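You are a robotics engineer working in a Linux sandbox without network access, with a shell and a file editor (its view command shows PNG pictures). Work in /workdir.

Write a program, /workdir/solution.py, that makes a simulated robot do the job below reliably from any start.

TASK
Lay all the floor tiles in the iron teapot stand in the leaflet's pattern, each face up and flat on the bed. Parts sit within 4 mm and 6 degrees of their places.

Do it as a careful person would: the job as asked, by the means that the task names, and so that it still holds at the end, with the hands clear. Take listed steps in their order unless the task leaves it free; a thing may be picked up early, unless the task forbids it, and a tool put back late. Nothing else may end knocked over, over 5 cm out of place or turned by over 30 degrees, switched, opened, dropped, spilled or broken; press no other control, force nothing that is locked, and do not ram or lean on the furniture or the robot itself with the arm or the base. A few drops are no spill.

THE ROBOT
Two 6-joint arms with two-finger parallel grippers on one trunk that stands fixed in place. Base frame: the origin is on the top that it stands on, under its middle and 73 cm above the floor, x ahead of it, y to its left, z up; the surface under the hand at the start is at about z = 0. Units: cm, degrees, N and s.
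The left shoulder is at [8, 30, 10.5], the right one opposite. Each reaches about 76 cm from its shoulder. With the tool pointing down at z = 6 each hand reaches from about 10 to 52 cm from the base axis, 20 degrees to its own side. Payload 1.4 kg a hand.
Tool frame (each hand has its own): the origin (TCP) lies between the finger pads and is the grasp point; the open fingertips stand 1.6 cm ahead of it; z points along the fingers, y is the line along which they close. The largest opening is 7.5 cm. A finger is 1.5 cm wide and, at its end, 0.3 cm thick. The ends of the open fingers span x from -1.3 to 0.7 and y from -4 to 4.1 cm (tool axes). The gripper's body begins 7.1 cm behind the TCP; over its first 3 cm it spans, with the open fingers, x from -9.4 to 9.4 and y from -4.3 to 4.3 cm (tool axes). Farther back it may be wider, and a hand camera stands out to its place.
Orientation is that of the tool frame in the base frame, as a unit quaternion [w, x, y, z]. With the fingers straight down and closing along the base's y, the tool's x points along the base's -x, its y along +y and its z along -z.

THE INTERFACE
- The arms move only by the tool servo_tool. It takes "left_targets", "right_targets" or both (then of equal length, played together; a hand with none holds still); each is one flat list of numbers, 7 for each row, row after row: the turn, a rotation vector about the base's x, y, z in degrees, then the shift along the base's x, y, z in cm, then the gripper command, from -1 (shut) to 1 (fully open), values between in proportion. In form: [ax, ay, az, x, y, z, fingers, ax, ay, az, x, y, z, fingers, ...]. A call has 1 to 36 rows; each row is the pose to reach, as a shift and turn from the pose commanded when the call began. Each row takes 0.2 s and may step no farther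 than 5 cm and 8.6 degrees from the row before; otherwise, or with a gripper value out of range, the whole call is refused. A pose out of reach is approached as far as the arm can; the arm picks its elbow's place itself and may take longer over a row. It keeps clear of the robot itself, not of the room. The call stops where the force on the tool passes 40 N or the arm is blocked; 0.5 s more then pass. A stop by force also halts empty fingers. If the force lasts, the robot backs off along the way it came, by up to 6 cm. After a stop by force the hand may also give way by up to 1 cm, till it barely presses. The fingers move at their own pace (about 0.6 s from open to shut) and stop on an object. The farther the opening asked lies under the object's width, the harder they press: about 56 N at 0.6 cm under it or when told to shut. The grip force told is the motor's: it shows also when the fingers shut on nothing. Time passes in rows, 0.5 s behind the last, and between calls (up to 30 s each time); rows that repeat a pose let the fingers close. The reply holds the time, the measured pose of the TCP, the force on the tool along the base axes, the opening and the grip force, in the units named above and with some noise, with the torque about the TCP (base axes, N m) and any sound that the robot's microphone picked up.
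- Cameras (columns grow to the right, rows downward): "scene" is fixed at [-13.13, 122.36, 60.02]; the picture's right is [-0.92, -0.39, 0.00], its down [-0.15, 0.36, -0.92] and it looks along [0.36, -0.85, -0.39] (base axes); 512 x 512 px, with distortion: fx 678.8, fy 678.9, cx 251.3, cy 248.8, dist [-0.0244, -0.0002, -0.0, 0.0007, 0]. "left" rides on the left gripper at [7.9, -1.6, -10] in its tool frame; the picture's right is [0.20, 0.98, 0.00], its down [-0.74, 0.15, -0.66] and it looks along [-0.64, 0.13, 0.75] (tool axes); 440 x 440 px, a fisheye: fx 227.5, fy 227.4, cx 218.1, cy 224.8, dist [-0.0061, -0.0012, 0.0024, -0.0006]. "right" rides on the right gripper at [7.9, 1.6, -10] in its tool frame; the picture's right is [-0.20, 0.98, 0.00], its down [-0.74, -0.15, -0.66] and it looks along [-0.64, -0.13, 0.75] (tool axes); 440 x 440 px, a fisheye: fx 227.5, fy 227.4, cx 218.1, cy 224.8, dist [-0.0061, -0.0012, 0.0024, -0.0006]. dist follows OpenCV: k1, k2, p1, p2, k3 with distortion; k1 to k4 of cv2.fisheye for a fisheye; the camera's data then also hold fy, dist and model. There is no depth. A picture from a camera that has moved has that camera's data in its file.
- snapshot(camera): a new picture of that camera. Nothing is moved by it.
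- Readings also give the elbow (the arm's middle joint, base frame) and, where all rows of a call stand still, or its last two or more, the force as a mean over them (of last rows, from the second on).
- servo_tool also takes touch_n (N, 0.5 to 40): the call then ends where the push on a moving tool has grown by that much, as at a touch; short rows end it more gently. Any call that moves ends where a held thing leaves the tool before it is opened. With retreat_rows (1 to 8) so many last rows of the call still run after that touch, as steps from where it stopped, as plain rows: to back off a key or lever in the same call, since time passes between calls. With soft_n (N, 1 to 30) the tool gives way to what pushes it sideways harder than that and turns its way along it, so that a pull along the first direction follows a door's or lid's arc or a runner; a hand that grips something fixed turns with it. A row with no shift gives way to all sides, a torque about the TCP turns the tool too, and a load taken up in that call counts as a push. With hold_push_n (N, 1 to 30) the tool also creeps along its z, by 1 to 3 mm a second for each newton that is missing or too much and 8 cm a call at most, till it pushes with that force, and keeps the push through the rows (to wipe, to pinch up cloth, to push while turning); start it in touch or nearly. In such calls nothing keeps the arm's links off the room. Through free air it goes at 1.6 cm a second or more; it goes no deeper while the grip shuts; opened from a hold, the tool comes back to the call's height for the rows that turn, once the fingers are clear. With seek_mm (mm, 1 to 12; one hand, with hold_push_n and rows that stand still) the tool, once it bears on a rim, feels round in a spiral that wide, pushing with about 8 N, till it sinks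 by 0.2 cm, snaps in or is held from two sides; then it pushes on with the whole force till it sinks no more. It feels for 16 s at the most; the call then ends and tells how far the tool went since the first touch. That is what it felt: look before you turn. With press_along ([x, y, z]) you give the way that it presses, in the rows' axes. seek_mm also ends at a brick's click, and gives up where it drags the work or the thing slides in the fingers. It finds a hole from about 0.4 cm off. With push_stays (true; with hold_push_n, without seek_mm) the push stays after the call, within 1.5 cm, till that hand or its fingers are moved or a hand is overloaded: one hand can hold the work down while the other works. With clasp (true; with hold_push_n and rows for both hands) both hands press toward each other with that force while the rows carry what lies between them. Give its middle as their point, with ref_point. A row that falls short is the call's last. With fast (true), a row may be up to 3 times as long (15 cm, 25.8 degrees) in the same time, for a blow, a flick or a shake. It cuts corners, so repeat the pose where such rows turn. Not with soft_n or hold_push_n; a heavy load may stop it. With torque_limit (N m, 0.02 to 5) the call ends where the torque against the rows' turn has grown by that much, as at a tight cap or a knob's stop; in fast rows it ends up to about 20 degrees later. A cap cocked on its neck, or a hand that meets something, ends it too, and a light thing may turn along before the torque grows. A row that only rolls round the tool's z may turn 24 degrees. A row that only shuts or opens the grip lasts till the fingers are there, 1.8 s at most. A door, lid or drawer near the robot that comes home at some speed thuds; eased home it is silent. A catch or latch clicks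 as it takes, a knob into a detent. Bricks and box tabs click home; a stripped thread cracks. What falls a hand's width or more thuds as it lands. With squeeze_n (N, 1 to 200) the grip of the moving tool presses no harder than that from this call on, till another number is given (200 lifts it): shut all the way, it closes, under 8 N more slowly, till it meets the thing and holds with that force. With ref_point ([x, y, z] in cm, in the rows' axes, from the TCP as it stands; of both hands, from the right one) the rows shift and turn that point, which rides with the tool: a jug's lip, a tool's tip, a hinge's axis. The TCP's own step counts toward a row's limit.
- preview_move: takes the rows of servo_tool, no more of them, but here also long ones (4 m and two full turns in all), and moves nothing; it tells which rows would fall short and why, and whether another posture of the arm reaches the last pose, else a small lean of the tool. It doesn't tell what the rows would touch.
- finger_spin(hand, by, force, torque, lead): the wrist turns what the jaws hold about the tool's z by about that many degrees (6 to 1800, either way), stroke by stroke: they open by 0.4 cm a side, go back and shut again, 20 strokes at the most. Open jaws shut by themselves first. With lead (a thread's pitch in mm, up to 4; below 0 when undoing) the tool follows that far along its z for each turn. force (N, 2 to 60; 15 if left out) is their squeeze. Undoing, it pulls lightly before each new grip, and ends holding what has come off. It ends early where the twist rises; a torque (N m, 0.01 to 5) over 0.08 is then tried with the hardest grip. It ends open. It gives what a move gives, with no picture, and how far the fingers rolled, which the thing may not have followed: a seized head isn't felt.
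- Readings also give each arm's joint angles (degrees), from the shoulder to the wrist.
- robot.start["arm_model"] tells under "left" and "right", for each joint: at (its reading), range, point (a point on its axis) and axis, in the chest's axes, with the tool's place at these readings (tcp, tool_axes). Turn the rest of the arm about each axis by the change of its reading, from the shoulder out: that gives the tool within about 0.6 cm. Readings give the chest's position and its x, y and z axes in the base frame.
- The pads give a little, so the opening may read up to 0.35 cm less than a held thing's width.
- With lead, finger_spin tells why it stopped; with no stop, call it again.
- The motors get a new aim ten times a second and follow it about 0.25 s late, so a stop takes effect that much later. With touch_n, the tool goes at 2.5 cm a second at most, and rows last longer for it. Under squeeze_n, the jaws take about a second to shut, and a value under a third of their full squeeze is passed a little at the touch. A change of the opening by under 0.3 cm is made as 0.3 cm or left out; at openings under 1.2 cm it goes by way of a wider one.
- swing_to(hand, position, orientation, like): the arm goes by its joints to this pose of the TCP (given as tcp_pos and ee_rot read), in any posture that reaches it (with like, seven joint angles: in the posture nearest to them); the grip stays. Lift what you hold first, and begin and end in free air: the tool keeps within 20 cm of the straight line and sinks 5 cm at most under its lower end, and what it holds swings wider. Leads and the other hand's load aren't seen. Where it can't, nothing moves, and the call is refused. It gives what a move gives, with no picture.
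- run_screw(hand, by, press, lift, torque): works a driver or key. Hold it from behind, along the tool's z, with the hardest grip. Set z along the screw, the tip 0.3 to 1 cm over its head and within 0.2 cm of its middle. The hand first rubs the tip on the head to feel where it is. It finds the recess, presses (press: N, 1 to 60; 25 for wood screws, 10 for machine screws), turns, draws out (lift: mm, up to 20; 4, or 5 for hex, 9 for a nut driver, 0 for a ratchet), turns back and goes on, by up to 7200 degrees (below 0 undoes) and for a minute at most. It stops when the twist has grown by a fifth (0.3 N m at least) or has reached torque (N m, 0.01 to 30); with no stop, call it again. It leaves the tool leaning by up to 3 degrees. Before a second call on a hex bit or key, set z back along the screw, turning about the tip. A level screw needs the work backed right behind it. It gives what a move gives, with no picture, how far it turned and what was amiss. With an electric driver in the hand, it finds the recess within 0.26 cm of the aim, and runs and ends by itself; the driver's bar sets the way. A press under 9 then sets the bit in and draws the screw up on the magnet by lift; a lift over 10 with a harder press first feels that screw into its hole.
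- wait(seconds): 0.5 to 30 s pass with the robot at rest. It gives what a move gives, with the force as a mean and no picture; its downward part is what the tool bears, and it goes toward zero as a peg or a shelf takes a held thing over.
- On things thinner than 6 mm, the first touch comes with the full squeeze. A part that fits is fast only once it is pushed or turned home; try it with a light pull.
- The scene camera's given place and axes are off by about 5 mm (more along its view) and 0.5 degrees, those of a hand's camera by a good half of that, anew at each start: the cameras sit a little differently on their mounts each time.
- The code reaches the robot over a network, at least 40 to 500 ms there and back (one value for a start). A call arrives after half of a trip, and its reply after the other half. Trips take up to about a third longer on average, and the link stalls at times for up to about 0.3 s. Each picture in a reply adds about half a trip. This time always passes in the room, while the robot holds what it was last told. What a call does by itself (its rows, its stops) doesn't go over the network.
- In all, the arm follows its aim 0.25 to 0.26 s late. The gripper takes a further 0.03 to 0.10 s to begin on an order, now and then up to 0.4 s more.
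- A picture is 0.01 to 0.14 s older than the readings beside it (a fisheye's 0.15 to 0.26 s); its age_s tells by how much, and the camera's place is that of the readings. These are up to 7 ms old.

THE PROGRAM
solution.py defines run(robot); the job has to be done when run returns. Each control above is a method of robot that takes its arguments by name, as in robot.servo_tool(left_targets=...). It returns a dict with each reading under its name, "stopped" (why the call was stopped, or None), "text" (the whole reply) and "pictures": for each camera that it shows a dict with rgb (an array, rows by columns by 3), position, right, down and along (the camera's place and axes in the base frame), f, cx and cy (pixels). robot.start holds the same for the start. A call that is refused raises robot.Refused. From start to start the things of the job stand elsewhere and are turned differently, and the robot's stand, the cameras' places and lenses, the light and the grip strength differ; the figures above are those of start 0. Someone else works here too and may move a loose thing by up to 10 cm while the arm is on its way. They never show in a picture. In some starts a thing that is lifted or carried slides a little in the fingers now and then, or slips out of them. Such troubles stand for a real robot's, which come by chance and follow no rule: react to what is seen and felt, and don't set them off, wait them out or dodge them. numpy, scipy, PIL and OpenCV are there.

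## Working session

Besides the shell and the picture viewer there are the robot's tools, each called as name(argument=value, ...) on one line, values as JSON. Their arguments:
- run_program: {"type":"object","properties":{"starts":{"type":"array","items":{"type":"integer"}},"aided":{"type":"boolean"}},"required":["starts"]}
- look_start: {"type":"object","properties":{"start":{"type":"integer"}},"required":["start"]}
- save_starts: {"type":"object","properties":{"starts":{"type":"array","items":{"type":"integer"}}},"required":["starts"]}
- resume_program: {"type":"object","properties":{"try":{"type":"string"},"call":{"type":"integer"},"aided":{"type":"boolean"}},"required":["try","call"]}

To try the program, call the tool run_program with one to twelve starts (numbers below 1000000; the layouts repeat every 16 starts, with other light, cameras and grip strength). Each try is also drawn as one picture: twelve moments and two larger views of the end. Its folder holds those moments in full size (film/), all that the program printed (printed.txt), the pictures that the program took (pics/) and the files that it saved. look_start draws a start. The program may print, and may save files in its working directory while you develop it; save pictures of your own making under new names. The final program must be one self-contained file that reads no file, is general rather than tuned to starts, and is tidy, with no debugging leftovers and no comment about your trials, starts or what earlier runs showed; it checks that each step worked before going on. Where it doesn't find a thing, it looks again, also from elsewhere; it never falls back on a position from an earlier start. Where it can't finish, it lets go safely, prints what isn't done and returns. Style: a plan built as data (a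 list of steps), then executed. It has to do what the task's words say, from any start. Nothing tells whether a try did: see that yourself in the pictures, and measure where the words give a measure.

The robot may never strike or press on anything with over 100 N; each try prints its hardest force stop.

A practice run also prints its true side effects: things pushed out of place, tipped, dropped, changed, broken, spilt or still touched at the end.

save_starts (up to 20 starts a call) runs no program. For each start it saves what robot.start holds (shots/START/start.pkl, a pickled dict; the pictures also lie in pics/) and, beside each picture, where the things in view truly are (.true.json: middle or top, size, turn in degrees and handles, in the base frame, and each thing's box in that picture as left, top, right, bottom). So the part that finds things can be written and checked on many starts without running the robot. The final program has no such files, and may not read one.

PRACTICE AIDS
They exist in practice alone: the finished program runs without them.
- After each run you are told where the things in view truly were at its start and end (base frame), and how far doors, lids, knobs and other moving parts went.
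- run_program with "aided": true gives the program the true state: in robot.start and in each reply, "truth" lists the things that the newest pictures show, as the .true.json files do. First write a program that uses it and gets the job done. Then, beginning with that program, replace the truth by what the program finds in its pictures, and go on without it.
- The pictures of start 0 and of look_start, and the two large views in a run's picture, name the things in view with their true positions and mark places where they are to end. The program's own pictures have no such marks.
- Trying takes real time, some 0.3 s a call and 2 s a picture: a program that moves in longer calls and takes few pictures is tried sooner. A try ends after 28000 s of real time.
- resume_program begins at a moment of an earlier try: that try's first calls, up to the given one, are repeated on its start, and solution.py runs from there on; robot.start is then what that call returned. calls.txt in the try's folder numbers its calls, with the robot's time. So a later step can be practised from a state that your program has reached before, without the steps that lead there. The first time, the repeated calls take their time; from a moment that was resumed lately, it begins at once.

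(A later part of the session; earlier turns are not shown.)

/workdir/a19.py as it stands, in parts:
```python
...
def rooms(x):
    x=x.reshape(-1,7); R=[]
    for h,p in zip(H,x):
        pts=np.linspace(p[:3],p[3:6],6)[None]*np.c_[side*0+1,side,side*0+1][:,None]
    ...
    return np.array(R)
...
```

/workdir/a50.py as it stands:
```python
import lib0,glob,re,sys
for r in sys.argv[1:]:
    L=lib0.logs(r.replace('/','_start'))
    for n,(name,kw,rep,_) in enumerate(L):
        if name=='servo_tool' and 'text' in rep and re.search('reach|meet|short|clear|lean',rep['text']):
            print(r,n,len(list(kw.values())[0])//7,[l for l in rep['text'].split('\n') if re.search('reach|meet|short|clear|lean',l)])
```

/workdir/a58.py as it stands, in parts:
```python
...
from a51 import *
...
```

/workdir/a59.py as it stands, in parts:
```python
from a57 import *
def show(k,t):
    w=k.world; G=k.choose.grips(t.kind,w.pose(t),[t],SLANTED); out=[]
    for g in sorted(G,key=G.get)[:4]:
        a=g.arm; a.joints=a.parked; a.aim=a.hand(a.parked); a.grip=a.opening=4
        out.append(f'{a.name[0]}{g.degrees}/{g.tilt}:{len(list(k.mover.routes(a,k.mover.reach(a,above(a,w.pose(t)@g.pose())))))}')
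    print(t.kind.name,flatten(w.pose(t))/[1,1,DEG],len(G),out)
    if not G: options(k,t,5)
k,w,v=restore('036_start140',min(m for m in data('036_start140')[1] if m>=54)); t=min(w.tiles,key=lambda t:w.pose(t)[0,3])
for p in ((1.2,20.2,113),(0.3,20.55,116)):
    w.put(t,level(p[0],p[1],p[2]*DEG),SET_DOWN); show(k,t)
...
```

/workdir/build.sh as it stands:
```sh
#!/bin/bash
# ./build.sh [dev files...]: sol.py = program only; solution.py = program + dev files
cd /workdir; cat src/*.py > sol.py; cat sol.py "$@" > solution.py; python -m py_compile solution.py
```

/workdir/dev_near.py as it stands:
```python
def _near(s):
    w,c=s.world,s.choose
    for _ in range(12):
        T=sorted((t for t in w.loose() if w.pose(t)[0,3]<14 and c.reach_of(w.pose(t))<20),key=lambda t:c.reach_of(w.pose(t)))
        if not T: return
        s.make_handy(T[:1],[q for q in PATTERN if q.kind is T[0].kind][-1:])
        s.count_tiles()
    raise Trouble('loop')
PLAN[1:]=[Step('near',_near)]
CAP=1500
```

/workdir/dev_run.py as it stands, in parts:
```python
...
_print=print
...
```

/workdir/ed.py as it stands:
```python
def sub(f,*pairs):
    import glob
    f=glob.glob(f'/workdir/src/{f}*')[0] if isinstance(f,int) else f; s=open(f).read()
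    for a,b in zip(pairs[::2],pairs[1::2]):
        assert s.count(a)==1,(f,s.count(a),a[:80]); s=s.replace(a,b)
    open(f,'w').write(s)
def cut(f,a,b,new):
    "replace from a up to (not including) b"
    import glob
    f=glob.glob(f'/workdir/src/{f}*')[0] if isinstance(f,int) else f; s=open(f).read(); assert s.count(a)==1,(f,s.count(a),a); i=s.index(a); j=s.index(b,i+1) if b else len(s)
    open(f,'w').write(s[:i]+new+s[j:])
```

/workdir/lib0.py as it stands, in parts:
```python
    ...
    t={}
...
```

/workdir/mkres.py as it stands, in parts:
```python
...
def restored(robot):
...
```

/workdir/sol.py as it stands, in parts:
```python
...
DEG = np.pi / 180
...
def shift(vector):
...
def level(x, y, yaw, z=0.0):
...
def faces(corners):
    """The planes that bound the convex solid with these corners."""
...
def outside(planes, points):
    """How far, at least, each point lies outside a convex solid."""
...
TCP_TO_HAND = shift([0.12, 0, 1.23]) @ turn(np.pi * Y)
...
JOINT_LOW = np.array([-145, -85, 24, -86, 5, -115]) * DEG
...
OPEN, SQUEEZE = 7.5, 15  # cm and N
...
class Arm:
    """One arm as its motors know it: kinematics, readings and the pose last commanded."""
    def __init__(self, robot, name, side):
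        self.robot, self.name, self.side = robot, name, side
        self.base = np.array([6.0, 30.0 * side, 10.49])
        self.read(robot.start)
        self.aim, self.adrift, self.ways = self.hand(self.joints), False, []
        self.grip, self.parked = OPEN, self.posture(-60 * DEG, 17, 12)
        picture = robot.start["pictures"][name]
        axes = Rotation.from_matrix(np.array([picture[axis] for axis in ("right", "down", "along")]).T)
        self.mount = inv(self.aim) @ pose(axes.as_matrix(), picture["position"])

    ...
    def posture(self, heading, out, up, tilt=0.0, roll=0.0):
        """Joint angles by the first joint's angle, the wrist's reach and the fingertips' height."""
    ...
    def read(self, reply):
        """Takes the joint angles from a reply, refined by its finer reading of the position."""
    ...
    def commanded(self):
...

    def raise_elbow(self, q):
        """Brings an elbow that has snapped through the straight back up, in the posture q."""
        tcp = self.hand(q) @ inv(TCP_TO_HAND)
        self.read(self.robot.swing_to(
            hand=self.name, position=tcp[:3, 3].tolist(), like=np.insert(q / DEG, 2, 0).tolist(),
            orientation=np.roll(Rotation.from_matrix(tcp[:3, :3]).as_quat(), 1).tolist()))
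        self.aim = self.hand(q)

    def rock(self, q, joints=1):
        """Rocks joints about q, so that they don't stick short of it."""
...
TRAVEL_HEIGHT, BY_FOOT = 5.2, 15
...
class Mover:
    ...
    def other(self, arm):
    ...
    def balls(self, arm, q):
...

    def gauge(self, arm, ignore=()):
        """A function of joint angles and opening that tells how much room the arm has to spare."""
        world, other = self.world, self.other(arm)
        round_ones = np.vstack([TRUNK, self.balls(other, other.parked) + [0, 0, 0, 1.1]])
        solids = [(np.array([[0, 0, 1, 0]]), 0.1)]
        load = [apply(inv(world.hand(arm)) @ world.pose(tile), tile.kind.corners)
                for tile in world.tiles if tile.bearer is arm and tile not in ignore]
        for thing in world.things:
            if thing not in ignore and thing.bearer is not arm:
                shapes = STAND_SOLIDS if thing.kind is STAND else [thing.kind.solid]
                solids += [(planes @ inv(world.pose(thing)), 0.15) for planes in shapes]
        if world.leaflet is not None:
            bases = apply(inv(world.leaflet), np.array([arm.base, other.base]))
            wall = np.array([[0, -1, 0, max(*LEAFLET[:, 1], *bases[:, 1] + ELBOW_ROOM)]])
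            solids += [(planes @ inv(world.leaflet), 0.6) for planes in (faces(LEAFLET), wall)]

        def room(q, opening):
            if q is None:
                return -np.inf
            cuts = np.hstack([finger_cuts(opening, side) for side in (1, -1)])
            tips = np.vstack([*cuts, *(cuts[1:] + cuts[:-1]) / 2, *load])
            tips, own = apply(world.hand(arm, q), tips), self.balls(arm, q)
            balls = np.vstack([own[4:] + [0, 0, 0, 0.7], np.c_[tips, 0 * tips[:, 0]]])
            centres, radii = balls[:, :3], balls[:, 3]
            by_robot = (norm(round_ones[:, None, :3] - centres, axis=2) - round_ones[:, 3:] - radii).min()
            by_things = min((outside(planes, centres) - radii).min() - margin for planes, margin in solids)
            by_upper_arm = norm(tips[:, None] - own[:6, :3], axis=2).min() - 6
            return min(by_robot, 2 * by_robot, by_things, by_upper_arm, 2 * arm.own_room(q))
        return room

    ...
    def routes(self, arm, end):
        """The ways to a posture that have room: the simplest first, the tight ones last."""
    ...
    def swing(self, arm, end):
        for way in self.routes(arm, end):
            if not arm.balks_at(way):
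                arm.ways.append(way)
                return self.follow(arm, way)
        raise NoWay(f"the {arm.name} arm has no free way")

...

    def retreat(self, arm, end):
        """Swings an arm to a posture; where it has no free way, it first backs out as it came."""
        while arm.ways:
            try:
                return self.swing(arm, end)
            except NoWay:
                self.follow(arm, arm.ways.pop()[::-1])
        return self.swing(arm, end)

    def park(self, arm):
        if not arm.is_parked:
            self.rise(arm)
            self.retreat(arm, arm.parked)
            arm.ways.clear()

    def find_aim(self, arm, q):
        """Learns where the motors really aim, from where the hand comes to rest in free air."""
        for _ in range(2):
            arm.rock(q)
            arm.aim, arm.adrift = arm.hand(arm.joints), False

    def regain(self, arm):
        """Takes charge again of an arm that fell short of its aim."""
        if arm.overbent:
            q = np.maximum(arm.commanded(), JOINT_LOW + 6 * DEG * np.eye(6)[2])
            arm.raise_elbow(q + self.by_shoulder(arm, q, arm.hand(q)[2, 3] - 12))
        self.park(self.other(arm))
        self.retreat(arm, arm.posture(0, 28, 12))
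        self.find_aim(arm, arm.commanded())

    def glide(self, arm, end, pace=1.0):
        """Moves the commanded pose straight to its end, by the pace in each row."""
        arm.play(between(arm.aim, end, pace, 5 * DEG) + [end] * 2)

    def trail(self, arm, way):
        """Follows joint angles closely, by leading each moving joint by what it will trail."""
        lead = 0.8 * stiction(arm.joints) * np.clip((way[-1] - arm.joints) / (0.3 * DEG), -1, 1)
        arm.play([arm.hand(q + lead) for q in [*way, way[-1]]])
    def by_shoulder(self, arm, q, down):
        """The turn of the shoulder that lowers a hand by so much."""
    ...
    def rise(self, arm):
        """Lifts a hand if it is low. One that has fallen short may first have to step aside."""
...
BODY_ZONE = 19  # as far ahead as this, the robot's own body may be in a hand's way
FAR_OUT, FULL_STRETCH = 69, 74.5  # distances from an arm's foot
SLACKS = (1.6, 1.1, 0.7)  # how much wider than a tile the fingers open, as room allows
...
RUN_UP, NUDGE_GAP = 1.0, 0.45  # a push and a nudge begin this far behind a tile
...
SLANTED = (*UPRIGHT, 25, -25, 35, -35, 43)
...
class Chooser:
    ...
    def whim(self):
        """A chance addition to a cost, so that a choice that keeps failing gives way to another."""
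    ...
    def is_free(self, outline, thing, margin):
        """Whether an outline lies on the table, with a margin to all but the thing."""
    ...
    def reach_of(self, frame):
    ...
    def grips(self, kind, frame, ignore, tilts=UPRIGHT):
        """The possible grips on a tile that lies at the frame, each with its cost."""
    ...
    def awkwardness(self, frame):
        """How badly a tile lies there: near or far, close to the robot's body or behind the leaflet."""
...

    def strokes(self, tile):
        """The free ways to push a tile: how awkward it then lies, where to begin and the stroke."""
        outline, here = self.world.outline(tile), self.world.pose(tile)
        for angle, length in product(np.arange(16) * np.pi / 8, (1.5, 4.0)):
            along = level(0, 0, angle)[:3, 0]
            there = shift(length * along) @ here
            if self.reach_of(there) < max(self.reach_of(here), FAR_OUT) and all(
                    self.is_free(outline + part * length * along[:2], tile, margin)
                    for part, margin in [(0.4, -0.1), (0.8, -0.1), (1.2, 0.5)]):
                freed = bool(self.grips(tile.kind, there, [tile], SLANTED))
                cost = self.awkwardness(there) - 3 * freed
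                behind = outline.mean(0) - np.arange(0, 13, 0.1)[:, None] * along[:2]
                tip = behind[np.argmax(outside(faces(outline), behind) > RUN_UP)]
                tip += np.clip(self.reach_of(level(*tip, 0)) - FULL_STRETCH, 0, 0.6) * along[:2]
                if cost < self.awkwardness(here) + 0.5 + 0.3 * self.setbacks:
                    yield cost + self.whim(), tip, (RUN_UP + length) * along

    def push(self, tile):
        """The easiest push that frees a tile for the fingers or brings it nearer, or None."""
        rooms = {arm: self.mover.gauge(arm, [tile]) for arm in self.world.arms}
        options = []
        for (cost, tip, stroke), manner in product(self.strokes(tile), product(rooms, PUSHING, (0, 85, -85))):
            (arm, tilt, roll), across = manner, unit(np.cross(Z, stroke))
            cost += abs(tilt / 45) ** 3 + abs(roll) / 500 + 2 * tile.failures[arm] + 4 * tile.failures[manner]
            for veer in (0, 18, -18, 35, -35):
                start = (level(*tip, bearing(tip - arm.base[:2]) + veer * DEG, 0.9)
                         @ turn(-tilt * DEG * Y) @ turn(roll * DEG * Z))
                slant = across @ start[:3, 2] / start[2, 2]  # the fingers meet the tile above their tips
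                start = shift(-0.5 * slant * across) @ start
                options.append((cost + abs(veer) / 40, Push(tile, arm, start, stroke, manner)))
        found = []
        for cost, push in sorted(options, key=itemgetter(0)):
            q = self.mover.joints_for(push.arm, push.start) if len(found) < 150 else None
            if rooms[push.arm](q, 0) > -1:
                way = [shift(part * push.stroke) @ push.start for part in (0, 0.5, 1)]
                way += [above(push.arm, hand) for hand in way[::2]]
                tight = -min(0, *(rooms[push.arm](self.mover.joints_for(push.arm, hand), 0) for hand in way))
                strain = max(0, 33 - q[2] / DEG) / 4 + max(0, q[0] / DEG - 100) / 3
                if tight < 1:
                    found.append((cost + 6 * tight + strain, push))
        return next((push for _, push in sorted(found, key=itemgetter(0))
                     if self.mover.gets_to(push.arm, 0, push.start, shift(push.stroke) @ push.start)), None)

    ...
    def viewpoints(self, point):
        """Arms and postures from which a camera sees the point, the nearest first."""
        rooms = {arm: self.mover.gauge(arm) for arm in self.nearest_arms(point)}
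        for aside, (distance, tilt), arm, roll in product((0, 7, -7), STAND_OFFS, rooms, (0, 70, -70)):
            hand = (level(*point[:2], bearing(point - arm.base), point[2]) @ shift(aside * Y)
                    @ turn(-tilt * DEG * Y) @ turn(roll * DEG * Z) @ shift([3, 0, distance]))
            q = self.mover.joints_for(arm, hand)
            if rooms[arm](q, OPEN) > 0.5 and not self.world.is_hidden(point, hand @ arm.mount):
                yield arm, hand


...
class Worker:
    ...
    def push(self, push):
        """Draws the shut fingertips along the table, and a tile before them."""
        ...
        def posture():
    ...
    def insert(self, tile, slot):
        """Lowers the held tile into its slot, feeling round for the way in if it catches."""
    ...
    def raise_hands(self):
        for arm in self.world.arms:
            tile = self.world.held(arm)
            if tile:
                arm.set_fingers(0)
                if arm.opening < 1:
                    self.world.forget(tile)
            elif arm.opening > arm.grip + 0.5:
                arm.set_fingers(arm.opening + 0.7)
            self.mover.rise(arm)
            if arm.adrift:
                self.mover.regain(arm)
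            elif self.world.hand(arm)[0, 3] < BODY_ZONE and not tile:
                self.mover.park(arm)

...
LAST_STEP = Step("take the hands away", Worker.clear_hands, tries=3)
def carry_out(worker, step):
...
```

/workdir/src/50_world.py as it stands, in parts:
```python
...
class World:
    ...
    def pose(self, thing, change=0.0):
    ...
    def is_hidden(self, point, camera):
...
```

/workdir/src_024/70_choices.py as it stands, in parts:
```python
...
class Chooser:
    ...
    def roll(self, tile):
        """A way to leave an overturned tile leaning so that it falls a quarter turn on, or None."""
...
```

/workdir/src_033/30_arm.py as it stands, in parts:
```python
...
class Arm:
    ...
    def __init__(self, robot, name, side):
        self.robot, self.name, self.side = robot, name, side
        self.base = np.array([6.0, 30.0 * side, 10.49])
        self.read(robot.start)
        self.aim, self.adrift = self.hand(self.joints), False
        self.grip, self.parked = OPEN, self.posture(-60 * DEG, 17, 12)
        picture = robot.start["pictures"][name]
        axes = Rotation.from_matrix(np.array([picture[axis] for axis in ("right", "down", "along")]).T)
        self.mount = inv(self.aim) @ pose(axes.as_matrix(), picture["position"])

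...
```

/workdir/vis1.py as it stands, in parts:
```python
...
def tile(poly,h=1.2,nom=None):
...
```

```bash
cd /workdir && python3 a58.py 037/156:67 | awk 'NR==1||NR%3==2' ; python3 a58.py 037/140:71 | awk 'NR==1||NR%5==3'; python3 a51.py 036/60:108:118 | cut -c1-150;  python3 a51.py 037/92:222:230 | cut -c1-150; python3 a58.py 037/92:228 | awk 'NR==1||NR%2==0'
```

```text
other [-60.03 -22.98 121.21  81.17  90.74   0.29] from [100.79  35.09  90.02  21.19  89.52 -80.57] [101.01  35.5   89.81  21.11  90.   -80.4 ]
[101.  34.  91.  20.  91. -81.] 0.1  trunk 0.3 L1-[-6.  0. 24.] other 3.0 L2-[ 4. 27. 24.] cam 30.9 wrist 26.5 
[101.  33.  92.  20.  91. -81.] 0.1  trunk 0.2 L1-[-6.  0. 24.] other 3.1 L2-[ 4. 27. 24.] cam 30.9 wrist 26.2 
[101.  32.  93.  19.  91. -81.] 0.0  trunk 0.2 L1-[-6.  0. 24.] other 3.3 L2-[ 4. 27. 24.] cam 30.9 wrist 25.8 
[100.  31.  95.  18.  91. -81.] -0.0  trunk 0.1 tip-[ 6. 23.  1.] other 3.6 L2-[ 4. 27. 24.] cam 30.9 wrist 25.2
[100.  30.  97.  18.  90. -81.] -0.3  trunk -0.2 tip-[ 6. 23.  1.] other 3.9 L2-[ 4. 27. 24.] cam 30.8 wrist 24.
[100.  29. 100.  17.  90. -81.] -0.7  trunk -0.4 tip-[ 6. 23.  1.] other 4.3 L2-[ 4. 27. 24.] cam 30.7 wrist 23.
[100.  27. 102.  16.  90. -82.] -0.9  trunk -0.5 tip-[ 6. 23.  1.] other 4.8 L2-[ 4. 27. 24.] cam 30.6 wrist 23.
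[100.  25. 104.  15.  90. -82.] -0.9  trunk -0.4 tip-[ 6. 23.  1.] other 5.3 L2-[ 4. 27. 24.] cam 30.4 wrist 22.
[100.  24. 106.  14.  90. -82.] -0.6  trunk -0.3 tip-[ 6. 23.  1.] other 5.8 L2-[ 3. 25. 28.] cam 30.2 wrist 21.
other [-59.28 -22.19 120.03  81.51  90.77   1.11] from [101.21  35.2   90.27  20.93  90.03 -80.22] [101.38  35.33  90.23  20.92  90.3  -80.2 ]
[101.  34.  91.  20.  91. -81.] 0.0  trunk 0.1 L1-[-6.  0. 24.] other 3.2 L2-[ 4. 27. 24.] cam 30.8 wrist 26.5 
[101.  33.  92.  19.  91. -81.] 0.0  trunk 0.1 L1-[-6.  0. 24.] other 3.3 L2-[ 4. 27. 24.] cam 30.8 wrist 26.1 
[101.  32.  94.  19.  91. -81.] 0.0  trunk 0.0 L1-[-6.  0. 24.] other 3.5 L2-[ 4. 27. 24.] cam 30.8 wrist 25.7 
[101.  31.  96.  18.  91. -81.] -0.1  trunk -0.0 L1-[-6.  0. 24.] other 3.8 L2-[ 4. 27. 24.] cam 30.8 wrist 25.1
[100.  30.  98.  17.  91. -81.] -0.1  trunk -0.0 tip-[ 6. 23.  1.] other 4.2 L2-[ 4. 27. 24.] cam 30.8 wrist 24.
109 [  91.   28.  111.   -4.   57. -112.] [-0.3  1.1  0.7 -1.  -0.3 -0.3] [-1.77 24.    2.53]  trunk 0.4 L4-[ 6. 23.  1.] other 2.5 L6-[ 6. 30. 14.] c
110 [  91.   28.  111.   -4.   57. -112.] [ 0.  -0.3  0.  -0.1 -0.1  0.2] [-1.77 24.    2.53]  trunk 0.4 L4-[ 6. 23.  1.] other 2.5 L6-[ 6. 30. 14.] c
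111 [  91.   32.  111.   -4.   57. -112.] [-0.1  1.8  0.   0.3  0.1  0.3] [-1.67 23.4  -0.81]  trunk -1.2 L6-[ 6. 23.  1.] other 3.4 L6-[ 7. 32. 10.] 
112 [  91.   32.  111.   -4.   57. -112.] [-0.1  1.9  0.   0.5  0.2  0.3] [-1.66 23.35 -1.04]  trunk -1.3 L6-[ 6. 23.  1.] other 3.5 L6-[ 7. 32. 10.] 
113 [  91.   30.  111.   -5.   56. -113.] [-0.1 -0.1  0.1  0.1 -0.  -0. ] [-1.85 23.83  1.06]  trunk -0.4 L4-[ 6. 23.  1.] other 2.6 L6-[ 7. 32. 10.] 
114 [  88.   22.  124.   -9.   54. -115.] [-0.3 -0.9  1.1  0.8 -0.3  0.1] [ 0.28 19.04  0.97]  trunk 0.3 L4-[0. 0. 1.] other 7.8 L6-[ 7. 32. 10.] cam 
115 [  88.   20.  123.   -9.   54. -115.] [-0.1 -1.3 -0.   0.3 -0.  -0.1] [ 0.13 20.1   3.37]  trunk 1.4 L4-[0. 0. 6.] other 6.5 L6-[ 6. 30. 14.] cam 
116 [  88.   16.  123.   -9.   54. -115.] [-0.  -1.2 -0.   0.3  0.1 -0.1] [ 0.06 20.46  6.69]  trunk 1.7 L4-[0. 0. 8.] other 5.9 L6-[ 6. 29. 17.] cam 
222 [100.  24.  97.   7. 104.  13.] [-0.1 -1.2 -1.4  1.5  0.  -0.1] [-0.43 24.02  7.21]  trunk 1.0 L1-[-7.  0. 27.] other 1.9 L2-[ 3. 24. 31.] cam 29.
225 [104.  34.  64.  62.  90. -62.] [ 0.3  1.2 -1.   1.1 -0.4 -0.6] [-2.43 18.65  9.11]  trunk 0.7 L1-[-9.  0. 34.] other 2.2 L2-[ 2. 23. 35.] cam 21.
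226 [104.  34.  64.  62.  90. -62.] [ 0.3  1.  -0.6  0.5 -0.2 -0.2] [-2.43 18.65  9.11]  trunk 0.7 L1-[-9.  0. 34.] other 2.2 L2-[ 2. 23. 35.] cam 21.
228 [100.  24.  97.   7. 104.  13.] [ -1.8  -4.   12.  -20.5   5.3  27.4] [-0.43 24.02  7.21]  trunk 1.0 L1-[-7.  0. 27.] other 1.9 L2-[ 3. 24. 31.] c
229 [ 87.  19. 102.  24.  84.  80.] [-14.1  -9.4  16.7  -2.3 -14.2  93.7] [ 1.73 19.05  6.61]  trunk 2.9 tip-[ 6. 23.  1.] other 4.3 L2-[ 3. 25. 28.] 
230 [-30. -16. 118.  69.  89.  16.] [-131.6  -43.6   32.7   43.   -10.    29.4] [ 24.23 -38.59  10.74]  trunk 10.2 L0-[  6. -30.   6.] other 41.7 L0-[
other [-59.59 -21.81 121.67  81.29  90.78   0.6 ] from [104.07  34.11  64.49  62.22  90.33 -62.24] [103.77  33.12  65.11  61.71  90.51 -62.  ]
[104.  33.  67.  58.  91. -56.] 0.9  trunk 0.9 L1-[-9.  0. 34.] other 2.0 L2-[ 2. 23. 35.] cam 21.2 wrist 27.9 
[103.  31.  72.  49.  93. -45.] 0.5  trunk 1.0 L1-[-9.  0. 34.] other 1.6 L2-[ 3. 24. 31.] cam 21.7 wrist 27.7 
[102.  29.  77.  41.  96. -33.] 0.1  trunk 1.0 L1-[-8.  0. 31.] other 1.2 L2-[ 3. 24. 31.] cam 22.6 wrist 27.4 
[102.  28.  83.  32.  98. -21.] -0.1  trunk 1.1 L1-[-8.  0. 31.] other 1.0 L2-[ 3. 24. 31.] cam 23.9 wrist 27.0 
[101.  26.  88.  23. 100.  -9.] -0.0  trunk 1.3 L1-[-7.  0. 29.] other 1.1 L2-[ 3. 24. 31.] cam 25.6 wrist 26.5 
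[100.  25.  93.  15. 102.   3.] 0.3  trunk 1.2 L1-[-7.  0. 27.] other 1.4 L2-[ 3. 24. 31.] cam 27.6 wrist 26.0 
[100.  24.  97.   7. 104.  13.] 0.8  trunk 1.0 L1-[-7.  0. 27.] other 1.9 L2-[ 3. 24. 31.] cam 29.6 wrist 25.4 
[100.  24.  97.   7. 104.  13.] 0.8  trunk 1.0 L1-[-7.  0. 27.] other 1.9 L2-[ 3. 24. 31.] cam 29.6 wrist 25.4 
```

```bash
cd /workdir && python3 - <<'E'
from ed import *
sub(30,'''        self.aim, self.adrift, self.ways = self.hand(self.joints), False, []''','''        self.aim, self.adrift = self.hand(self.joints), False''',
'''    def raise_elbow(self, q):
        """Brings an elbow that has snapped through the straight back up, in the posture q."""
        tcp = self.hand(q) @ inv(TCP_TO_HAND)
        self.read(self.robot.swing_to(
            hand=self.name, position=tcp[:3, 3].tolist(), like=np.insert(q / DEG, 2, 0).tolist(),
            orientation=np.roll(Rotation.from_matrix(tcp[:3, :3]).as_quat(), 1).tolist()))
        self.aim = self.hand(q)
''','''    def find_way(self, q):
        """Leaves it to the robot to find a way into the posture q."""
        tcp = self.hand(q) @ inv(TCP_TO_HAND)
        self.read(self.robot.swing_to(
            hand=self.name, position=tcp[:3, 3].tolist(), like=np.insert(q / DEG, 2, 0).tolist(),
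            orientation=np.roll(Rotation.from_matrix(tcp[:3, :3]).as_quat(), 1).tolist()))
        self.aim = self.hand(self.joints)
''')
cut(60,'    def retreat(self','    def glide(','''    def park(self, arm):
        if not arm.is_parked:
            self.rise(arm)
            try:
                self.swing(arm, arm.parked)
            except NoWay:
                self.regain(arm)
                self.swing(arm, arm.parked)

    def find_aim(self, arm, q):
        """Learns where the motors really aim, from where the hand comes to rest in free air."""
        for _ in range(2):
            arm.rock(q)
            arm.aim, arm.adrift = arm.hand(arm.joints), False

    def regain(self, arm):
        """Takes charge again of an arm that fell short of its aim or is boxed in."""
        if arm.overbent:  # its elbow has snapped through the straight
            q = np.maximum(arm.commanded(), JOINT_LOW + 6 * DEG * np.eye(6)[2])
            arm.find_way(q + self.by_shoulder(arm, q, arm.hand(q)[2, 3] - 12))
        ahead = arm.posture(0, 28, 12)
        try:
            self.swing(arm, ahead)
        except NoWay:
            arm.find_way(ahead)
        self.find_aim(arm, ahead)

''')
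sub(60,'''                arm.ways.append(way)
''','',
'''    def gauge(self, arm, ignore=()):''','''    def gauge(self, arm, ignore=(), from_robot=0.0):''',
'''self.balls(other, other.parked) + [0, 0, 0, 1.1]])
''','''self.balls(other, other.parked) + [0, 0, 0, 1.1]])
        round_ones[:, 3] += from_robot
''')
sub(80,'''            if arm.adrift:
                self.mover.regain(arm)''','''            if arm.adrift:
                self.mover.park(self.mover.other(arm))
                self.mover.regain(arm)''')
cut(70,'    def strokes(self','    def push(self','''    def strokes(self, tile):
        """The ways to push a tile that are free and of use: their cost, where to begin and the stroke."""
        outline, here = self.world.outline(tile), self.world.pose(tile)
        for angle, length in product(np.arange(16) * np.pi / 8, (1.5, 4.0)):
            along, across = level(0, 0, angle)[:3, :2].T
            there = shift(length * along) @ here
            if self.reach_of(there) > max(self.reach_of(here), FAR_OUT) or not all(
                    self.is_free(outline + part * length * along[:2], tile, margin)
                    for part, margin in [(0.4, -0.1), (0.8, -0.1), (1.2, 0.5)]):
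                continue
            cost = self.awkwardness(there) - 3 * bool(self.grips(tile.kind, there, [tile], SLANTED))
            for aside in (0, 0.7, -0.7, 1.3, -1.3) if self.reach_of(here) < BY_FOOT else (0,):
                behind = outline.mean(0) + (aside * across - np.arange(0, 13, 0.1)[:, None] * along)[:, :2]
                depth = outside(faces(outline), behind)
                tip = behind[np.argmax(depth > RUN_UP)]
                tip += np.clip(self.reach_of(level(*tip, 0)) - FULL_STRETCH, 0, 0.6) * along[:2]
                if depth[0] < -0.4 and cost < self.awkwardness(here) + 0.5 + 0.3 * self.setbacks:
                    yield cost + aside ** 2 + self.whim(), tip, (RUN_UP + length) * along

''')
sub(70,'''        rooms = {arm: self.mover.gauge(arm, [tile]) for arm in self.world.arms}
        options = []''','''        rooms = {arm: self.mover.gauge(arm, [tile], from_robot=0.5) for arm in self.world.arms}
        options = []''',
'''max(0, q[0] / DEG - 100) / 3''','''max(0, q[0] / DEG - BY_POLE) / 3''',
'''            if rooms[arm](q, OPEN) > 0.5 and not self.world.is_hidden(point, hand @ arm.mount):''',
'''            if (rooms[arm](q, OPEN) > 0.5 and q[0] < BY_POLE * DEG
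                    and not self.world.is_hidden(point, hand @ arm.mount)):''',
'''FAR_OUT, FULL''','''BY_POLE = 98  # an arm that turns inward by more degrees has to squeeze past the pole
FAR_OUT, FULL''')
E
./build.sh; sed -i 's/,(0.3,20.55,116)/,(0.3,20.55,116),(1.38,19.7,109),(1,19.5,130),(1.2,18.5,112)/' a59.py; sed -i 's/^    if not G: options(k,t,5)/    if not G: options(k,t,5)\n    print("   views",[(a.name,(k.mover.reach(a,h)[0]\/DEG).round(),h[:3,3].round().tolist()) for a,h in islice(k.choose.viewpoints(w.pose(t)[:3,3]+THICK*Z),2)])/' a59.py; timeout 550 python3 a59.py
```

```text
large triangle [  1.2  20.2 113. ] 0 []
plan 20.933250904083252
   right [ 1.91 -4.62] [-0.44 22.23] tilt 35 [ 98.  28. 101.  18.  78. -98.] end room 1.0 2 1.4s
   right [ 1.91 -4.62] [-0.12 23.02] tilt 35 [ 97.  30.  98.  19.  78. -98.] end room 0.2 2 1.5s
   right [ 1.91 -4.62] [-0.12 23.01] tilt 45 [ 96.  27. 111.  -1.  76. -97.] end room 1.7 2 1.5s
   right [ 1.91 -4.62] [-0.17 22.34] tilt 45 [ 95.  26. 112.  -1. 100.  97.] end room 1.9 2 1.4s
   right [ 1.91 -4.62] [-0.25 22.31] tilt 35 [ 94.  29. 100.  18.  97.  98.] end room 0.1 3 1.4s
   views [('left', np.float64(95.0), [6.0, 14.0, 8.0]), ('left', np.float64(69.0), [10.0, 15.0, 8.0])]
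large triangle [  0.3   20.55 116.  ] 0 []
plan 17.876047611236572
   right [ 1.91 -4.62] [-1.36 22.61] tilt 35 [ 99.  29.  99.  18.  78. -98.] end room 1.0 2 1.4s
   right [ 1.91 -4.62] [-1.09 22.72] tilt 45 [ 96.  27. 111.  -0. 100.  97.] end room 2.1 2 1.4s
   right [ 1.91 -4.62] [-0.73 24.49] tilt 45 [ 97.  30. 106.   1.  76. -97.] end room 1.7 2 1.5s
   right [ 1.91 -4.62] [-1.07 23.48] tilt 35 [ 98.  31.  97.  19.  78. -98.] end room 0.2 2 1.5s
   right [ 1.91 -4.62] [-0.8  23.59] tilt 45 [ 95.  28. 109.   1. 100.  97.] end room 2.1 2 1.6s
   views [('left', np.float64(74.0), [8.0, 15.0, 8.0]), ('right', np.float64(95.0), [-3.0, 14.0, 12.0])]
large triangle [  1.38  19.7  109.  ] 0 []
plan 20.3503577709198
   right [ 1.91 -4.62] [-0.21 21.6 ] tilt 35 [ 97.  27. 103.  17.  78. -98.] end room 1.5 3 2.8s
   right [ 1.91 -4.62] [ 0.16 22.29] tilt 35 [ 97.  28. 101.  18.  78. -98.] end room 0.8 2 2.3s
   right [ 1.91 -4.62] [-0.02 21.68] tilt 35 [ 94.  27. 102.  17.  97.  98.] end room 0.7 3 1.7s
   right [ 1.91 -4.62] [ 0.06 21.71] tilt 45 [ 95.  25. 114.  -2. 100.  97.] end room 1.8 3 1.7s
   right [ 1.91 -4.62] [-0.39 21.53] tilt 52 [ 87.  30. 101.   7.  55. -30.] end room 0.4 6 1.3s
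   views [('left', np.float64(93.0), [7.0, 14.0, 8.0]), ('left', np.float64(68.0), [10.0, 15.0, 8.0])]
large triangle [  1.   19.5 130. ] 0 []
plan 27.627553462982178
   right [ 1.91 -4.62] [-1.   22.32] tilt 35 [ 98.  29. 100.  18.  78. -98.] end room 1.1 2 1.5s
   right [ 1.91 -4.62] [-0.73 22.43] tilt 45 [ 95.  26. 112.  -1. 100.  97.] end room 2.2 2 1.4s
   right [ 3.54 -3.54] [-1.02 21.51] tilt 35 [ 98.  27. 103.  17.  78. -98.] end room 1.8 3 1.4s
   right [ 3.54 -3.54] [-1.03 20.8 ] tilt 35 [ 90.  28. 102.  16.  84.  80.] end room 0.6 3 1.4s
   right [ 1.91 -4.62] [-0.91 23.66] tilt 45 [ 97.  28. 109.   0.  76. -97.] end room 1.6 2 1.5s
   views [('left', np.float64(95.0), [6.0, 14.0, 8.0]), ('left', np.float64(70.0), [9.0, 14.0, 8.0])]
large triangle [  1.2  18.5 112. ] 0 []
plan 32.80328631401062
   right [ 3.54 -3.54] [-0.45 20.21] tilt 35 [ 90.  27. 104.  16.  84.  80.] end room 1.3 3 1.3s
   right [ 3.54 -3.54] [-0.4  20.26] tilt 35 [ 94.  25. 106.  16.  97.  98.] end room 2.0 3 1.4s
   right [ 3.54 -3.54] [-0.39 20.27] tilt 45 [ 89.  24. 116.  -3.  83.  80.] end room 2.5 3 2.2s
   right [ 1.91 -4.62] [-0.07 21.21] tilt 35 [ 97.  26. 104.  17.  78. -98.] end room 1.8 3 1.9s
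   right [ 3.54 -3.54] [-0.23 20.85] tilt 35 [ 98.  26. 105.  16.  78. -98.] end room 2.0 3 1.4s
   views [('right', np.float64(85.0), [4.0, 17.0, 9.0]), ('left', np.float64(93.0), [7.0, 13.0, 8.0])]
```

```bash
cd /workdir && ./build.sh dev_log.py dev_run.py dev_near.py; cat mkres.py dev_exp4.py
```

```text
# mkres.py RUN n : dev_state.py holding the world before look n (resume at call n-1)
from t6 import *
import base64,zlib
run=sys.argv[1].replace('/','_start'); n=int(sys.argv[2]); L,K=data(run)
L[0][2]['pictures'].pop('scene',0)
b=base64.b64encode(zlib.compress(pickle.dumps((L[0][2],K[n])))).decode()
open('dev_state.py','w').write(f'''
import base64,zlib
START0,STATE=pickle.loads(zlib.decompress(base64.b64decode("{b}")))
def restored(robot):
    KINDS={{k.name:k for k in (STAND,*TILES)}}
    now=robot.start; robot.start=START0; d=STATE; k=Worker(robot); w=k.world
    w.state,w.spread,w.leaflet=d['state'].copy(),d['spread'].copy(),d['leaflet']
    for a,s,l in zip(w.arms,d['arms'],d['last']): a.joints,a.aim,a.opening,a.grip=s; w.last_joints[a]=l; a.read(now)
    w.things=[Thing(KINDS[t[0]],t[1],None,t[3],t[4],None,t[5]) for t in d['things']]
    A={{a.name:a for a in w.arms}}
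    for t,s in zip(w.things,d['things']): t.bearer=A[s[2]] if s[2] in A else None if s[2] is None else w.things[s[2]]
    k.choose.note_table(); w.counted=True
    return k
''')
def _run(robot):
    k=restored(robot); w,m=k.world,k.mover; arm=w.arms[1]; w.look(arm)
    def show(tag):
        _print(tag,ROBOT.n,'|'.join('%.1f %.1f'%tuple(_err(w,w.tile_in(s))[:2]*10) for s in PATTERN))
    show('begin'); k.inspect(); show('inspected')
    for i,off in ((14,(0.2,-0.1)),(8,(-0.3,-0.1)),(4,(-0.3,-0.2)),(13,(-0.3,0.1)),(7,(0.2,0.2)),(0,(0.25,0)),(3,(0,0.2))):
        s=PATTERN[i]; t=w.tile_in(s); a=_err(w,t)
        k.drag(k.choose.drag(t,w.goal(t,shift([*off,0])@s.aim))); k.confirm(t); b=_err(w,t)
        k.set_right(s); c=_err(w,t); _print(i,off,*(x[[0,1,4]]*[10,10,1] for x in (a,b,c)))
    k.inspect(); show('end'); k.clear_hands()
```

run_program(starts=[156,140,92,60])

```text
start 156: the program ran to its end; ended at 351 s after 132 calls; force stops 0; side effects: none; picture: runs/038_start156/film.png
truly, at the start (base frame, cm): iron teapot stand middle [33.4, -6.0, 1.1], turned -91.0 degrees; long border tile middle [44.3, -4.6, 0.6], turned -92.0 degrees; long border tile middle [21.5, -12.9, 0.6], turned -87.0 degrees; short border tile middle [31.9, 18.8, 0.6], turned -1.0 degrees; short border tile middle [40.5, -31.2, 0.6], turned -114.0 degrees; small triangle tile middle [14.9, 3.3, 0.6], turned 104.0 degrees; small triangle tile middle [23.0, 37.5, 0.6], turned 3.0 degrees; small triangle tile middle [8.4, -0.6, 0.6], turned 46.0 degrees; large triangle tile middle [51.5, 26.5, 0.6], turned 137.0 degrees; large triangle tile middle [0.0, 20.6, 0.6], turned 116.0 degrees; large triangle tile middle [36.1, -47.3, 0.6], turned -168.0 degrees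; large triangle tile middle [32.2, -36.0, 0.6], turned 92.0 degrees; flower tile middle [51.7, 13.5, 0.6], turned 146.0 degrees; flower tile middle [20.9, -30.8, 0.6], turned 111.0 degrees; flower tile middle [36.3, 35.1, 0.6], turned 49.0 degrees; tile leaflet middle [58.1, -13.3, 13.3], turned -88.0 degrees
truly, at the end (base frame, cm): iron teapot stand middle [33.4, -6.0, 1.1], turned -91.0 degrees; long border tile middle [44.3, -4.6, 0.6], turned -92.0 degrees; long border tile middle [21.5, -12.9, 0.6], turned -87.0 degrees; short border tile middle [31.9, 18.8, 0.6], turned -1.0 degrees; short border tile middle [40.5, -31.2, 0.6], turned -114.0 degrees; small triangle tile middle [14.9, 3.3, 0.6], turned 104.0 degrees; small triangle tile middle [23.0, 37.5, 0.6], turned 3.0 degrees; small triangle tile middle [16.0, -16.8, 0.6], turned -100.0 degrees; small triangle tile middle [8.4, -0.6, 0.6], turned 46.0 degrees; large triangle tile middle [51.5, 26.5, 0.6], turned 137.0 degrees; large triangle tile middle [30.4, -29.8, 0.6], turned 71.0 degrees; large triangle tile middle [36.1, -47.3, 0.6], turned -168.0 degrees; large triangle tile middle [32.2, -36.0, 0.6], turned 92.0 degrees; flower tile middle [20.9, -30.8, 0.6], turned 111.0 degrees; flower tile middle [36.3, 35.1, 0.6], turned 49.0 degrees
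real 607 cpu 222

start 140: the program ran to its end; ended at 295 s after 109 calls; force stops 0; side effects: none; picture: runs/038_start140/film.png
truly, at the start (base frame, cm): iron teapot stand middle [33.4, -6.0, 1.1], turned -91.0 degrees; long border tile middle [44.3, -4.6, 0.6], turned -92.0 degrees; long border tile middle [21.5, -12.9, 0.6], turned -87.0 degrees; short border tile middle [31.9, 18.8, 0.6], turned -1.0 degrees; short border tile middle [40.5, -31.2, 0.6], turned -114.0 degrees; small triangle tile middle [14.9, 3.3, 0.6], turned 104.0 degrees; small triangle tile middle [23.0, 37.5, 0.6], turned 3.0 degrees; small triangle tile middle [16.0, -16.8, 0.6], turned -100.0 degrees; small triangle tile middle [8.4, -0.6, 0.6], turned 46.0 degrees; large triangle tile middle [51.5, 26.5, 0.6], turned 137.0 degrees; large triangle tile middle [0.0, 20.6, 0.6], turned 116.0 degrees; large triangle tile middle [36.1, -47.3, 0.6], turned -168.0 degrees; large triangle tile middle [32.2, -36.0, 0.6], turned 92.0 degrees; flower tile middle [51.7, 13.5, 0.6], turned 146.0 degrees; flower tile middle [20.9, -30.8, 0.6], turned 111.0 degrees; flower tile middle [36.3, 35.1, 0.6], turned 49.0 degrees
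truly, at the end (base frame, cm): iron teapot stand middle [33.4, -6.0, 1.1], turned -91.0 degrees; long border tile middle [44.3, -4.6, 0.6], turned -92.0 degrees; long border tile middle [21.5, -12.9, 0.6], turned -87.0 degrees; short border tile middle [31.9, 18.8, 0.6], turned -1.0 degrees; short border tile middle [40.5, -31.2, 0.6], turned -114.0 degrees; small triangle tile middle [14.9, 3.3, 0.6], turned 104.0 degrees; small triangle tile middle [23.0, 37.5, 0.6], turned 3.0 degrees; small triangle tile middle [16.0, -16.8, 0.6], turned -100.0 degrees; small triangle tile middle [8.4, -0.6, 0.6], turned 46.0 degrees; large triangle tile middle [51.5, 26.5, 0.6], turned 137.0 degrees; large triangle tile middle [19.0, 11.2, 0.6], turned 104.0 degrees; large triangle tile middle [36.1, -47.3, 0.6], turned -168.0 degrees; large triangle tile middle [32.2, -36.0, 0.6], turned 92.0 degrees; flower tile middle [51.7, 13.5, 0.6], turned 146.0 degrees; flower tile middle [20.9, -30.8, 0.6], turned 111.0 degrees; flower tile middle [36.3, 35.1, 0.6], turned 49.0 degrees
real 522 cpu 175

start 92: the program ran to its end; ended at 372 s after 147 calls; force stops 0; side effects: none; picture: runs/038_start92/film.png
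truly, at the start (base frame, cm): iron teapot stand middle [33.4, -6.0, 1.1], turned -91.0 degrees; long border tile middle [44.3, -4.6, 0.6], turned -92.0 degrees; long border tile middle [21.5, -12.9, 0.6], turned -87.0 degrees; short border tile middle [31.9, 18.8, 0.6], turned -1.0 degrees; short border tile middle [40.5, -31.2, 0.6], turned -114.0 degrees; small triangle tile middle [14.9, 3.3, 0.6], turned 104.0 degrees; small triangle tile middle [23.0, 37.5, 0.6], turned 3.0 degrees; small triangle tile middle [16.0, -16.8, 0.6], turned -100.0 degrees; small triangle tile middle [8.4, -0.6, 0.6], turned 46.0 degrees; large triangle tile middle [51.5, 26.5, 0.6], turned 137.0 degrees; large triangle tile middle [0.0, 20.6, 0.6], turned 116.0 degrees; large triangle tile middle [36.1, -47.3, 0.6], turned -168.0 degrees; large triangle tile middle [32.2, -36.0, 0.6], turned 92.0 degrees; flower tile middle [51.7, 13.5, 0.6], turned 146.0 degrees; flower tile middle [20.9, -30.8, 0.6], turned 111.0 degrees; flower tile middle [36.3, 35.1, 0.6], turned 49.0 degrees
truly, at the end (base frame, cm): iron teapot stand middle [33.4, -6.0, 1.1], turned -91.0 degrees; long border tile middle [44.3, -4.6, 0.6], turned -92.0 degrees; long border tile middle [21.5, -12.9, 0.6], turned -87.0 degrees; short border tile middle [31.9, 18.8, 0.6], turned -1.0 degrees; short border tile middle [40.5, -31.2, 0.6], turned -114.0 degrees; small triangle tile middle [14.9, 3.3, 0.6], turned 104.0 degrees; small triangle tile middle [23.0, 37.5, 0.6], turned 3.0 degrees; small triangle tile middle [16.0, -16.8, 0.6], turned -100.0 degrees; small triangle tile middle [8.4, -0.6, 0.6], turned 46.0 degrees; large triangle tile middle [51.5, 26.5, 0.6], turned 137.0 degrees; large triangle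 tile middle [20.6, 11.4, 0.6], turned 144.0 degrees; large triangle tile middle [36.1, -47.3, 0.6], turned -168.0 degrees; large triangle tile middle [32.2, -36.0, 0.6], turned 92.0 degrees; flower tile middle [51.7, 13.5, 0.6], turned 146.0 degrees; flower tile middle [20.9, -30.8, 0.6], turned 111.0 degrees; flower tile middle [36.3, 35.1, 0.6], turned 49.0 degrees
real 636 cpu 235

start 60: the program ran to its end; ended at 351 s after 136 calls; force stops 0; side effects: none; picture: runs/038_start60/film.png
truly, at the start (base frame, cm): iron teapot stand middle [33.4, -6.0, 1.1], turned -91.0 degrees; long border tile middle [44.3, -4.6, 0.6], turned -92.0 degrees; long border tile middle [21.5, -12.9, 0.6], turned -87.0 degrees; short border tile middle [31.9, 18.8, 0.6], turned -1.0 degrees; short border tile middle [40.5, -31.2, 0.6], turned -114.0 degrees; small triangle tile middle [23.0, 37.5, 0.6], turned 3.0 degrees; small triangle tile middle [16.0, -16.8, 0.6], turned -100.0 degrees; small triangle tile middle [8.4, -0.6, 0.6], turned 46.0 degrees; large triangle tile middle [51.5, 26.5, 0.6], turned 137.0 degrees; large triangle tile middle [36.1, -47.3, 0.6], turned -168.0 degrees; large triangle tile middle [32.2, -36.0, 0.6], turned 92.0 degrees; flower tile middle [51.7, 13.5, 0.6], turned 146.0 degrees; flower tile middle [20.9, -30.8, 0.6], turned 111.0 degrees; flower tile middle [36.3, 35.1, 0.6], turned 49.0 degrees; tile leaflet middle [58.1, -13.3, 13.3], turned -88.0 degrees
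truly, at the end (base frame, cm): iron teapot stand middle [33.4, -6.0, 1.1], turned -91.0 degrees; long border tile middle [44.3, -4.6, 0.6], turned -92.0 degrees; long border tile middle [21.5, -12.9, 0.6], turned -87.0 degrees; short border tile middle [31.9, 18.8, 0.6], turned -1.0 degrees; short border tile middle [40.5, -31.2, 0.6], turned -114.0 degrees; small triangle tile middle [14.9, 3.3, 0.6], turned 104.0 degrees; small triangle tile middle [16.0, -16.8, 0.6], turned -100.0 degrees; small triangle tile middle [8.4, -0.6, 0.6], turned 46.0 degrees; large triangle tile middle [51.5, 26.5, 0.6], turned 137.0 degrees; large triangle tile middle [20.7, 11.2, 0.6], turned 130.0 degrees; large triangle tile middle [36.1, -47.3, 0.6], turned -168.0 degrees; large triangle tile middle [32.2, -36.0, 0.6], turned 92.0 degrees; flower tile middle [51.7, 13.5, 0.6], turned 146.0 degrees; flower tile middle [20.9, -30.8, 0.6], turned 111.0 degrees; flower tile middle [36.3, 35.1, 0.6], turned 49.0 degrees
real 600 cpu 212
```

```bash
cd /workdir && cp -r src src_038; python3 a50.py 038/156 038/140 038/92 038/60 | cut -c1-150; grep -h -E " push | take " runs/038_*/trace.txt | cut -c1-100; python3 mkres.py 037/92 227 && cat > dev_exp4.py <<'E'
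def _run(robot):
    k=restored(robot); w,m=k.world,k.mover; arm=w.arms[1]
    f=Arm.find_way
    def g(s,q):
        try: f(s,q)
        finally: _print('find_way',ROBOT.n,ROBOT.log[-1][2]['text'][:300].replace('\n','|'),s.joints/DEG)
    Arm.find_way=g
    _print(arm.joints/DEG,len(list(m.routes(arm,arm.parked)))); carry_out(k,LAST_STEP); _print(arm.joints/DEG,(arm.commanded()-arm.joints)/DEG)
    _print([l[2]['text'][-120:] for l in ROBOT.log if 'leant' in l[2].get('text','')])
E
./build.sh dev_log.py dev_run.py dev_state.py dev_exp4.py
```

```text
038/92 63 25 ['the right forearm leant on something, up to 5 N']
038/60 62 25 ['the right forearm leant on something, up to 5 N']
  50 push large triangle [  0.24  20.61 115.94] right tilt 35 [ 1.91 -4.62  0.  ]
  65 push large triangle [ -1.45  14.92 115.31] right tilt 45 [ 3.54 -3.54  0.  ]
  82 take large triangle [  1.3   12.23 104.71] left 180 12
  94   take [-0.12 -0.01  0.03 -0.06  0.13 -0.43] open 3.36
  50 push large triangle [  0.27  20.51 116.35] right tilt 35 [ 1.91 -4.62  0.  ]
  67 push large triangle [  2.66  18.12 128.32] right tilt 35 [ 1.91 -4.62  0.  ]
  86 push large triangle [  4.92  16.8  142.3 ] left tilt 20 [ 4.62 -1.91  0.  ]
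 104 take large triangle [  8.93  16.91 161.12] right 0 43
 117   take [ 0.28  0.01  0.23 -0.52  0.21 -0.52] open 3.37
  50 push large triangle [  0.31  20.5  116.25] right tilt 35 [ 1.91 -4.62  0.  ]
  66 push large triangle [  2.63  17.95 129.27] right tilt 45 [ 3.54 -3.54  0.  ]
  83 push large triangle [  5.86  16.16 141.13] left tilt 20 [ 4.62 -1.91  0.  ]
 110 take large triangle [  9.86  14.7  130.3 ] left 180 0
 121   take [-0.02 -0.01 -0.01  0.18 -0.14 -0.03] open 3.34
  50 push large triangle [  0.28  20.54 116.1 ] right tilt 35 [ 1.91 -4.62  0.  ]
  67 push large triangle [  2.85  18.24 135.31] right tilt 35 [ 1.91 -4.62  0.  ]
  89 push large triangle [  4.29  17.22 143.03] left tilt 20 [ 4.62 -1.91  0.  ]
 120 take large triangle [  8.16  16.08 145.25] left 180 -12
 132   take [ 0.02 -0.01 -0.06  0.13  0.05 -0.08] open 3.36
```

resume_program(try="037_start92", call=226)

```text
start 92: the program ran to its end; ended at 621 s after 6 calls; force stops 0; side effects: none; picture: runs/039_start92/film.png
truly, at the start (base frame, cm): iron teapot stand middle [33.4, -6.0, 1.1], turned -91.0 degrees; long border tile middle [44.3, -4.6, 0.6], turned -92.0 degrees; long border tile middle [21.5, -12.9, 0.6], turned -87.0 degrees; short border tile middle [31.9, 18.8, 0.6], turned -1.0 degrees; short border tile middle [40.5, -31.2, 0.6], turned -114.0 degrees; small triangle tile middle [14.9, 3.3, 0.6], turned 104.0 degrees; small triangle tile middle [23.0, 37.5, 0.6], turned 3.0 degrees; small triangle tile middle [16.0, -16.8, 0.6], turned -100.0 degrees; small triangle tile middle [8.4, -0.6, 0.6], turned 46.0 degrees; large triangle tile middle [51.5, 26.5, 0.6], turned 137.0 degrees; large triangle tile middle [0.0, 20.6, 0.6], turned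 116.0 degrees; large triangle tile middle [36.1, -47.3, 0.6], turned -168.0 degrees; large triangle tile middle [32.2, -36.0, 0.6], turned 92.0 degrees; flower tile middle [51.7, 13.5, 0.6], turned 146.0 degrees; flower tile middle [20.9, -30.8, 0.6], turned 111.0 degrees; flower tile middle [36.3, 35.1, 0.6], turned 49.0 degrees
truly, at the end (base frame, cm): iron teapot stand middle [33.4, -6.0, 1.1], turned -91.0 degrees; long border tile middle [44.3, -4.6, 0.6], turned -92.0 degrees; long border tile middle [21.5, -12.9, 0.6], turned -87.0 degrees; short border tile middle [31.9, 18.8, 0.6], turned -1.0 degrees; short border tile middle [40.5, -31.2, 0.6], turned -114.0 degrees; small triangle tile middle [14.9, 3.3, 0.6], turned 104.0 degrees; small triangle tile middle [23.0, 37.5, 0.6], turned 3.0 degrees; small triangle tile middle [16.0, -16.8, 0.6], turned -100.0 degrees; small triangle tile middle [8.4, -0.6, 0.6], turned 46.0 degrees; large triangle tile middle [51.5, 26.5, 0.6], turned 137.0 degrees; large triangle tile middle [0.1, 21.1, 0.6], turned 109.0 degrees; large triangle tile middle [36.1, -47.3, 0.6], turned -168.0 degrees; large triangle tile middle [32.2, -36.0, 0.6], turned 92.0 degrees; flower tile middle [51.7, 13.5, 0.6], turned 146.0 degrees; flower tile middle [20.9, -30.8, 0.6], turned 111.0 degrees; flower tile middle [36.3, 35.1, 0.6], turned 49.0 degrees
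[103.79  33.07  65.12  61.74  90.5  -61.99] 0
find_way 1 t: 600.7|left_tcp_pos: [12.16, 40.89, 12.8]|left_ee_rot: [-0.011, -0.501, 0.865, 0.001]|left_wrist_force: [0.8, 0.2, -0.1]|left_wrist_torque: [0.01, 0.02, 0.0]|left_gripper_width: 0.0|left_grasp_force: 0.0|left_joint angles: [-59.8, -21.9, 0.0, 121.7, 81.2, 90.7, 0.3]|left_elbow: [2.09, 23.21, 34.99 [103.38  31.71  65.83  62.22  91.01 -61.4 ]
[-59.5  -22.38 119.89  81.26  90.8    0.7 ] [-0.5  -0.14  1.01  0.36 -0.8  -0.7 ]
[]
real 18 cpu 6
```

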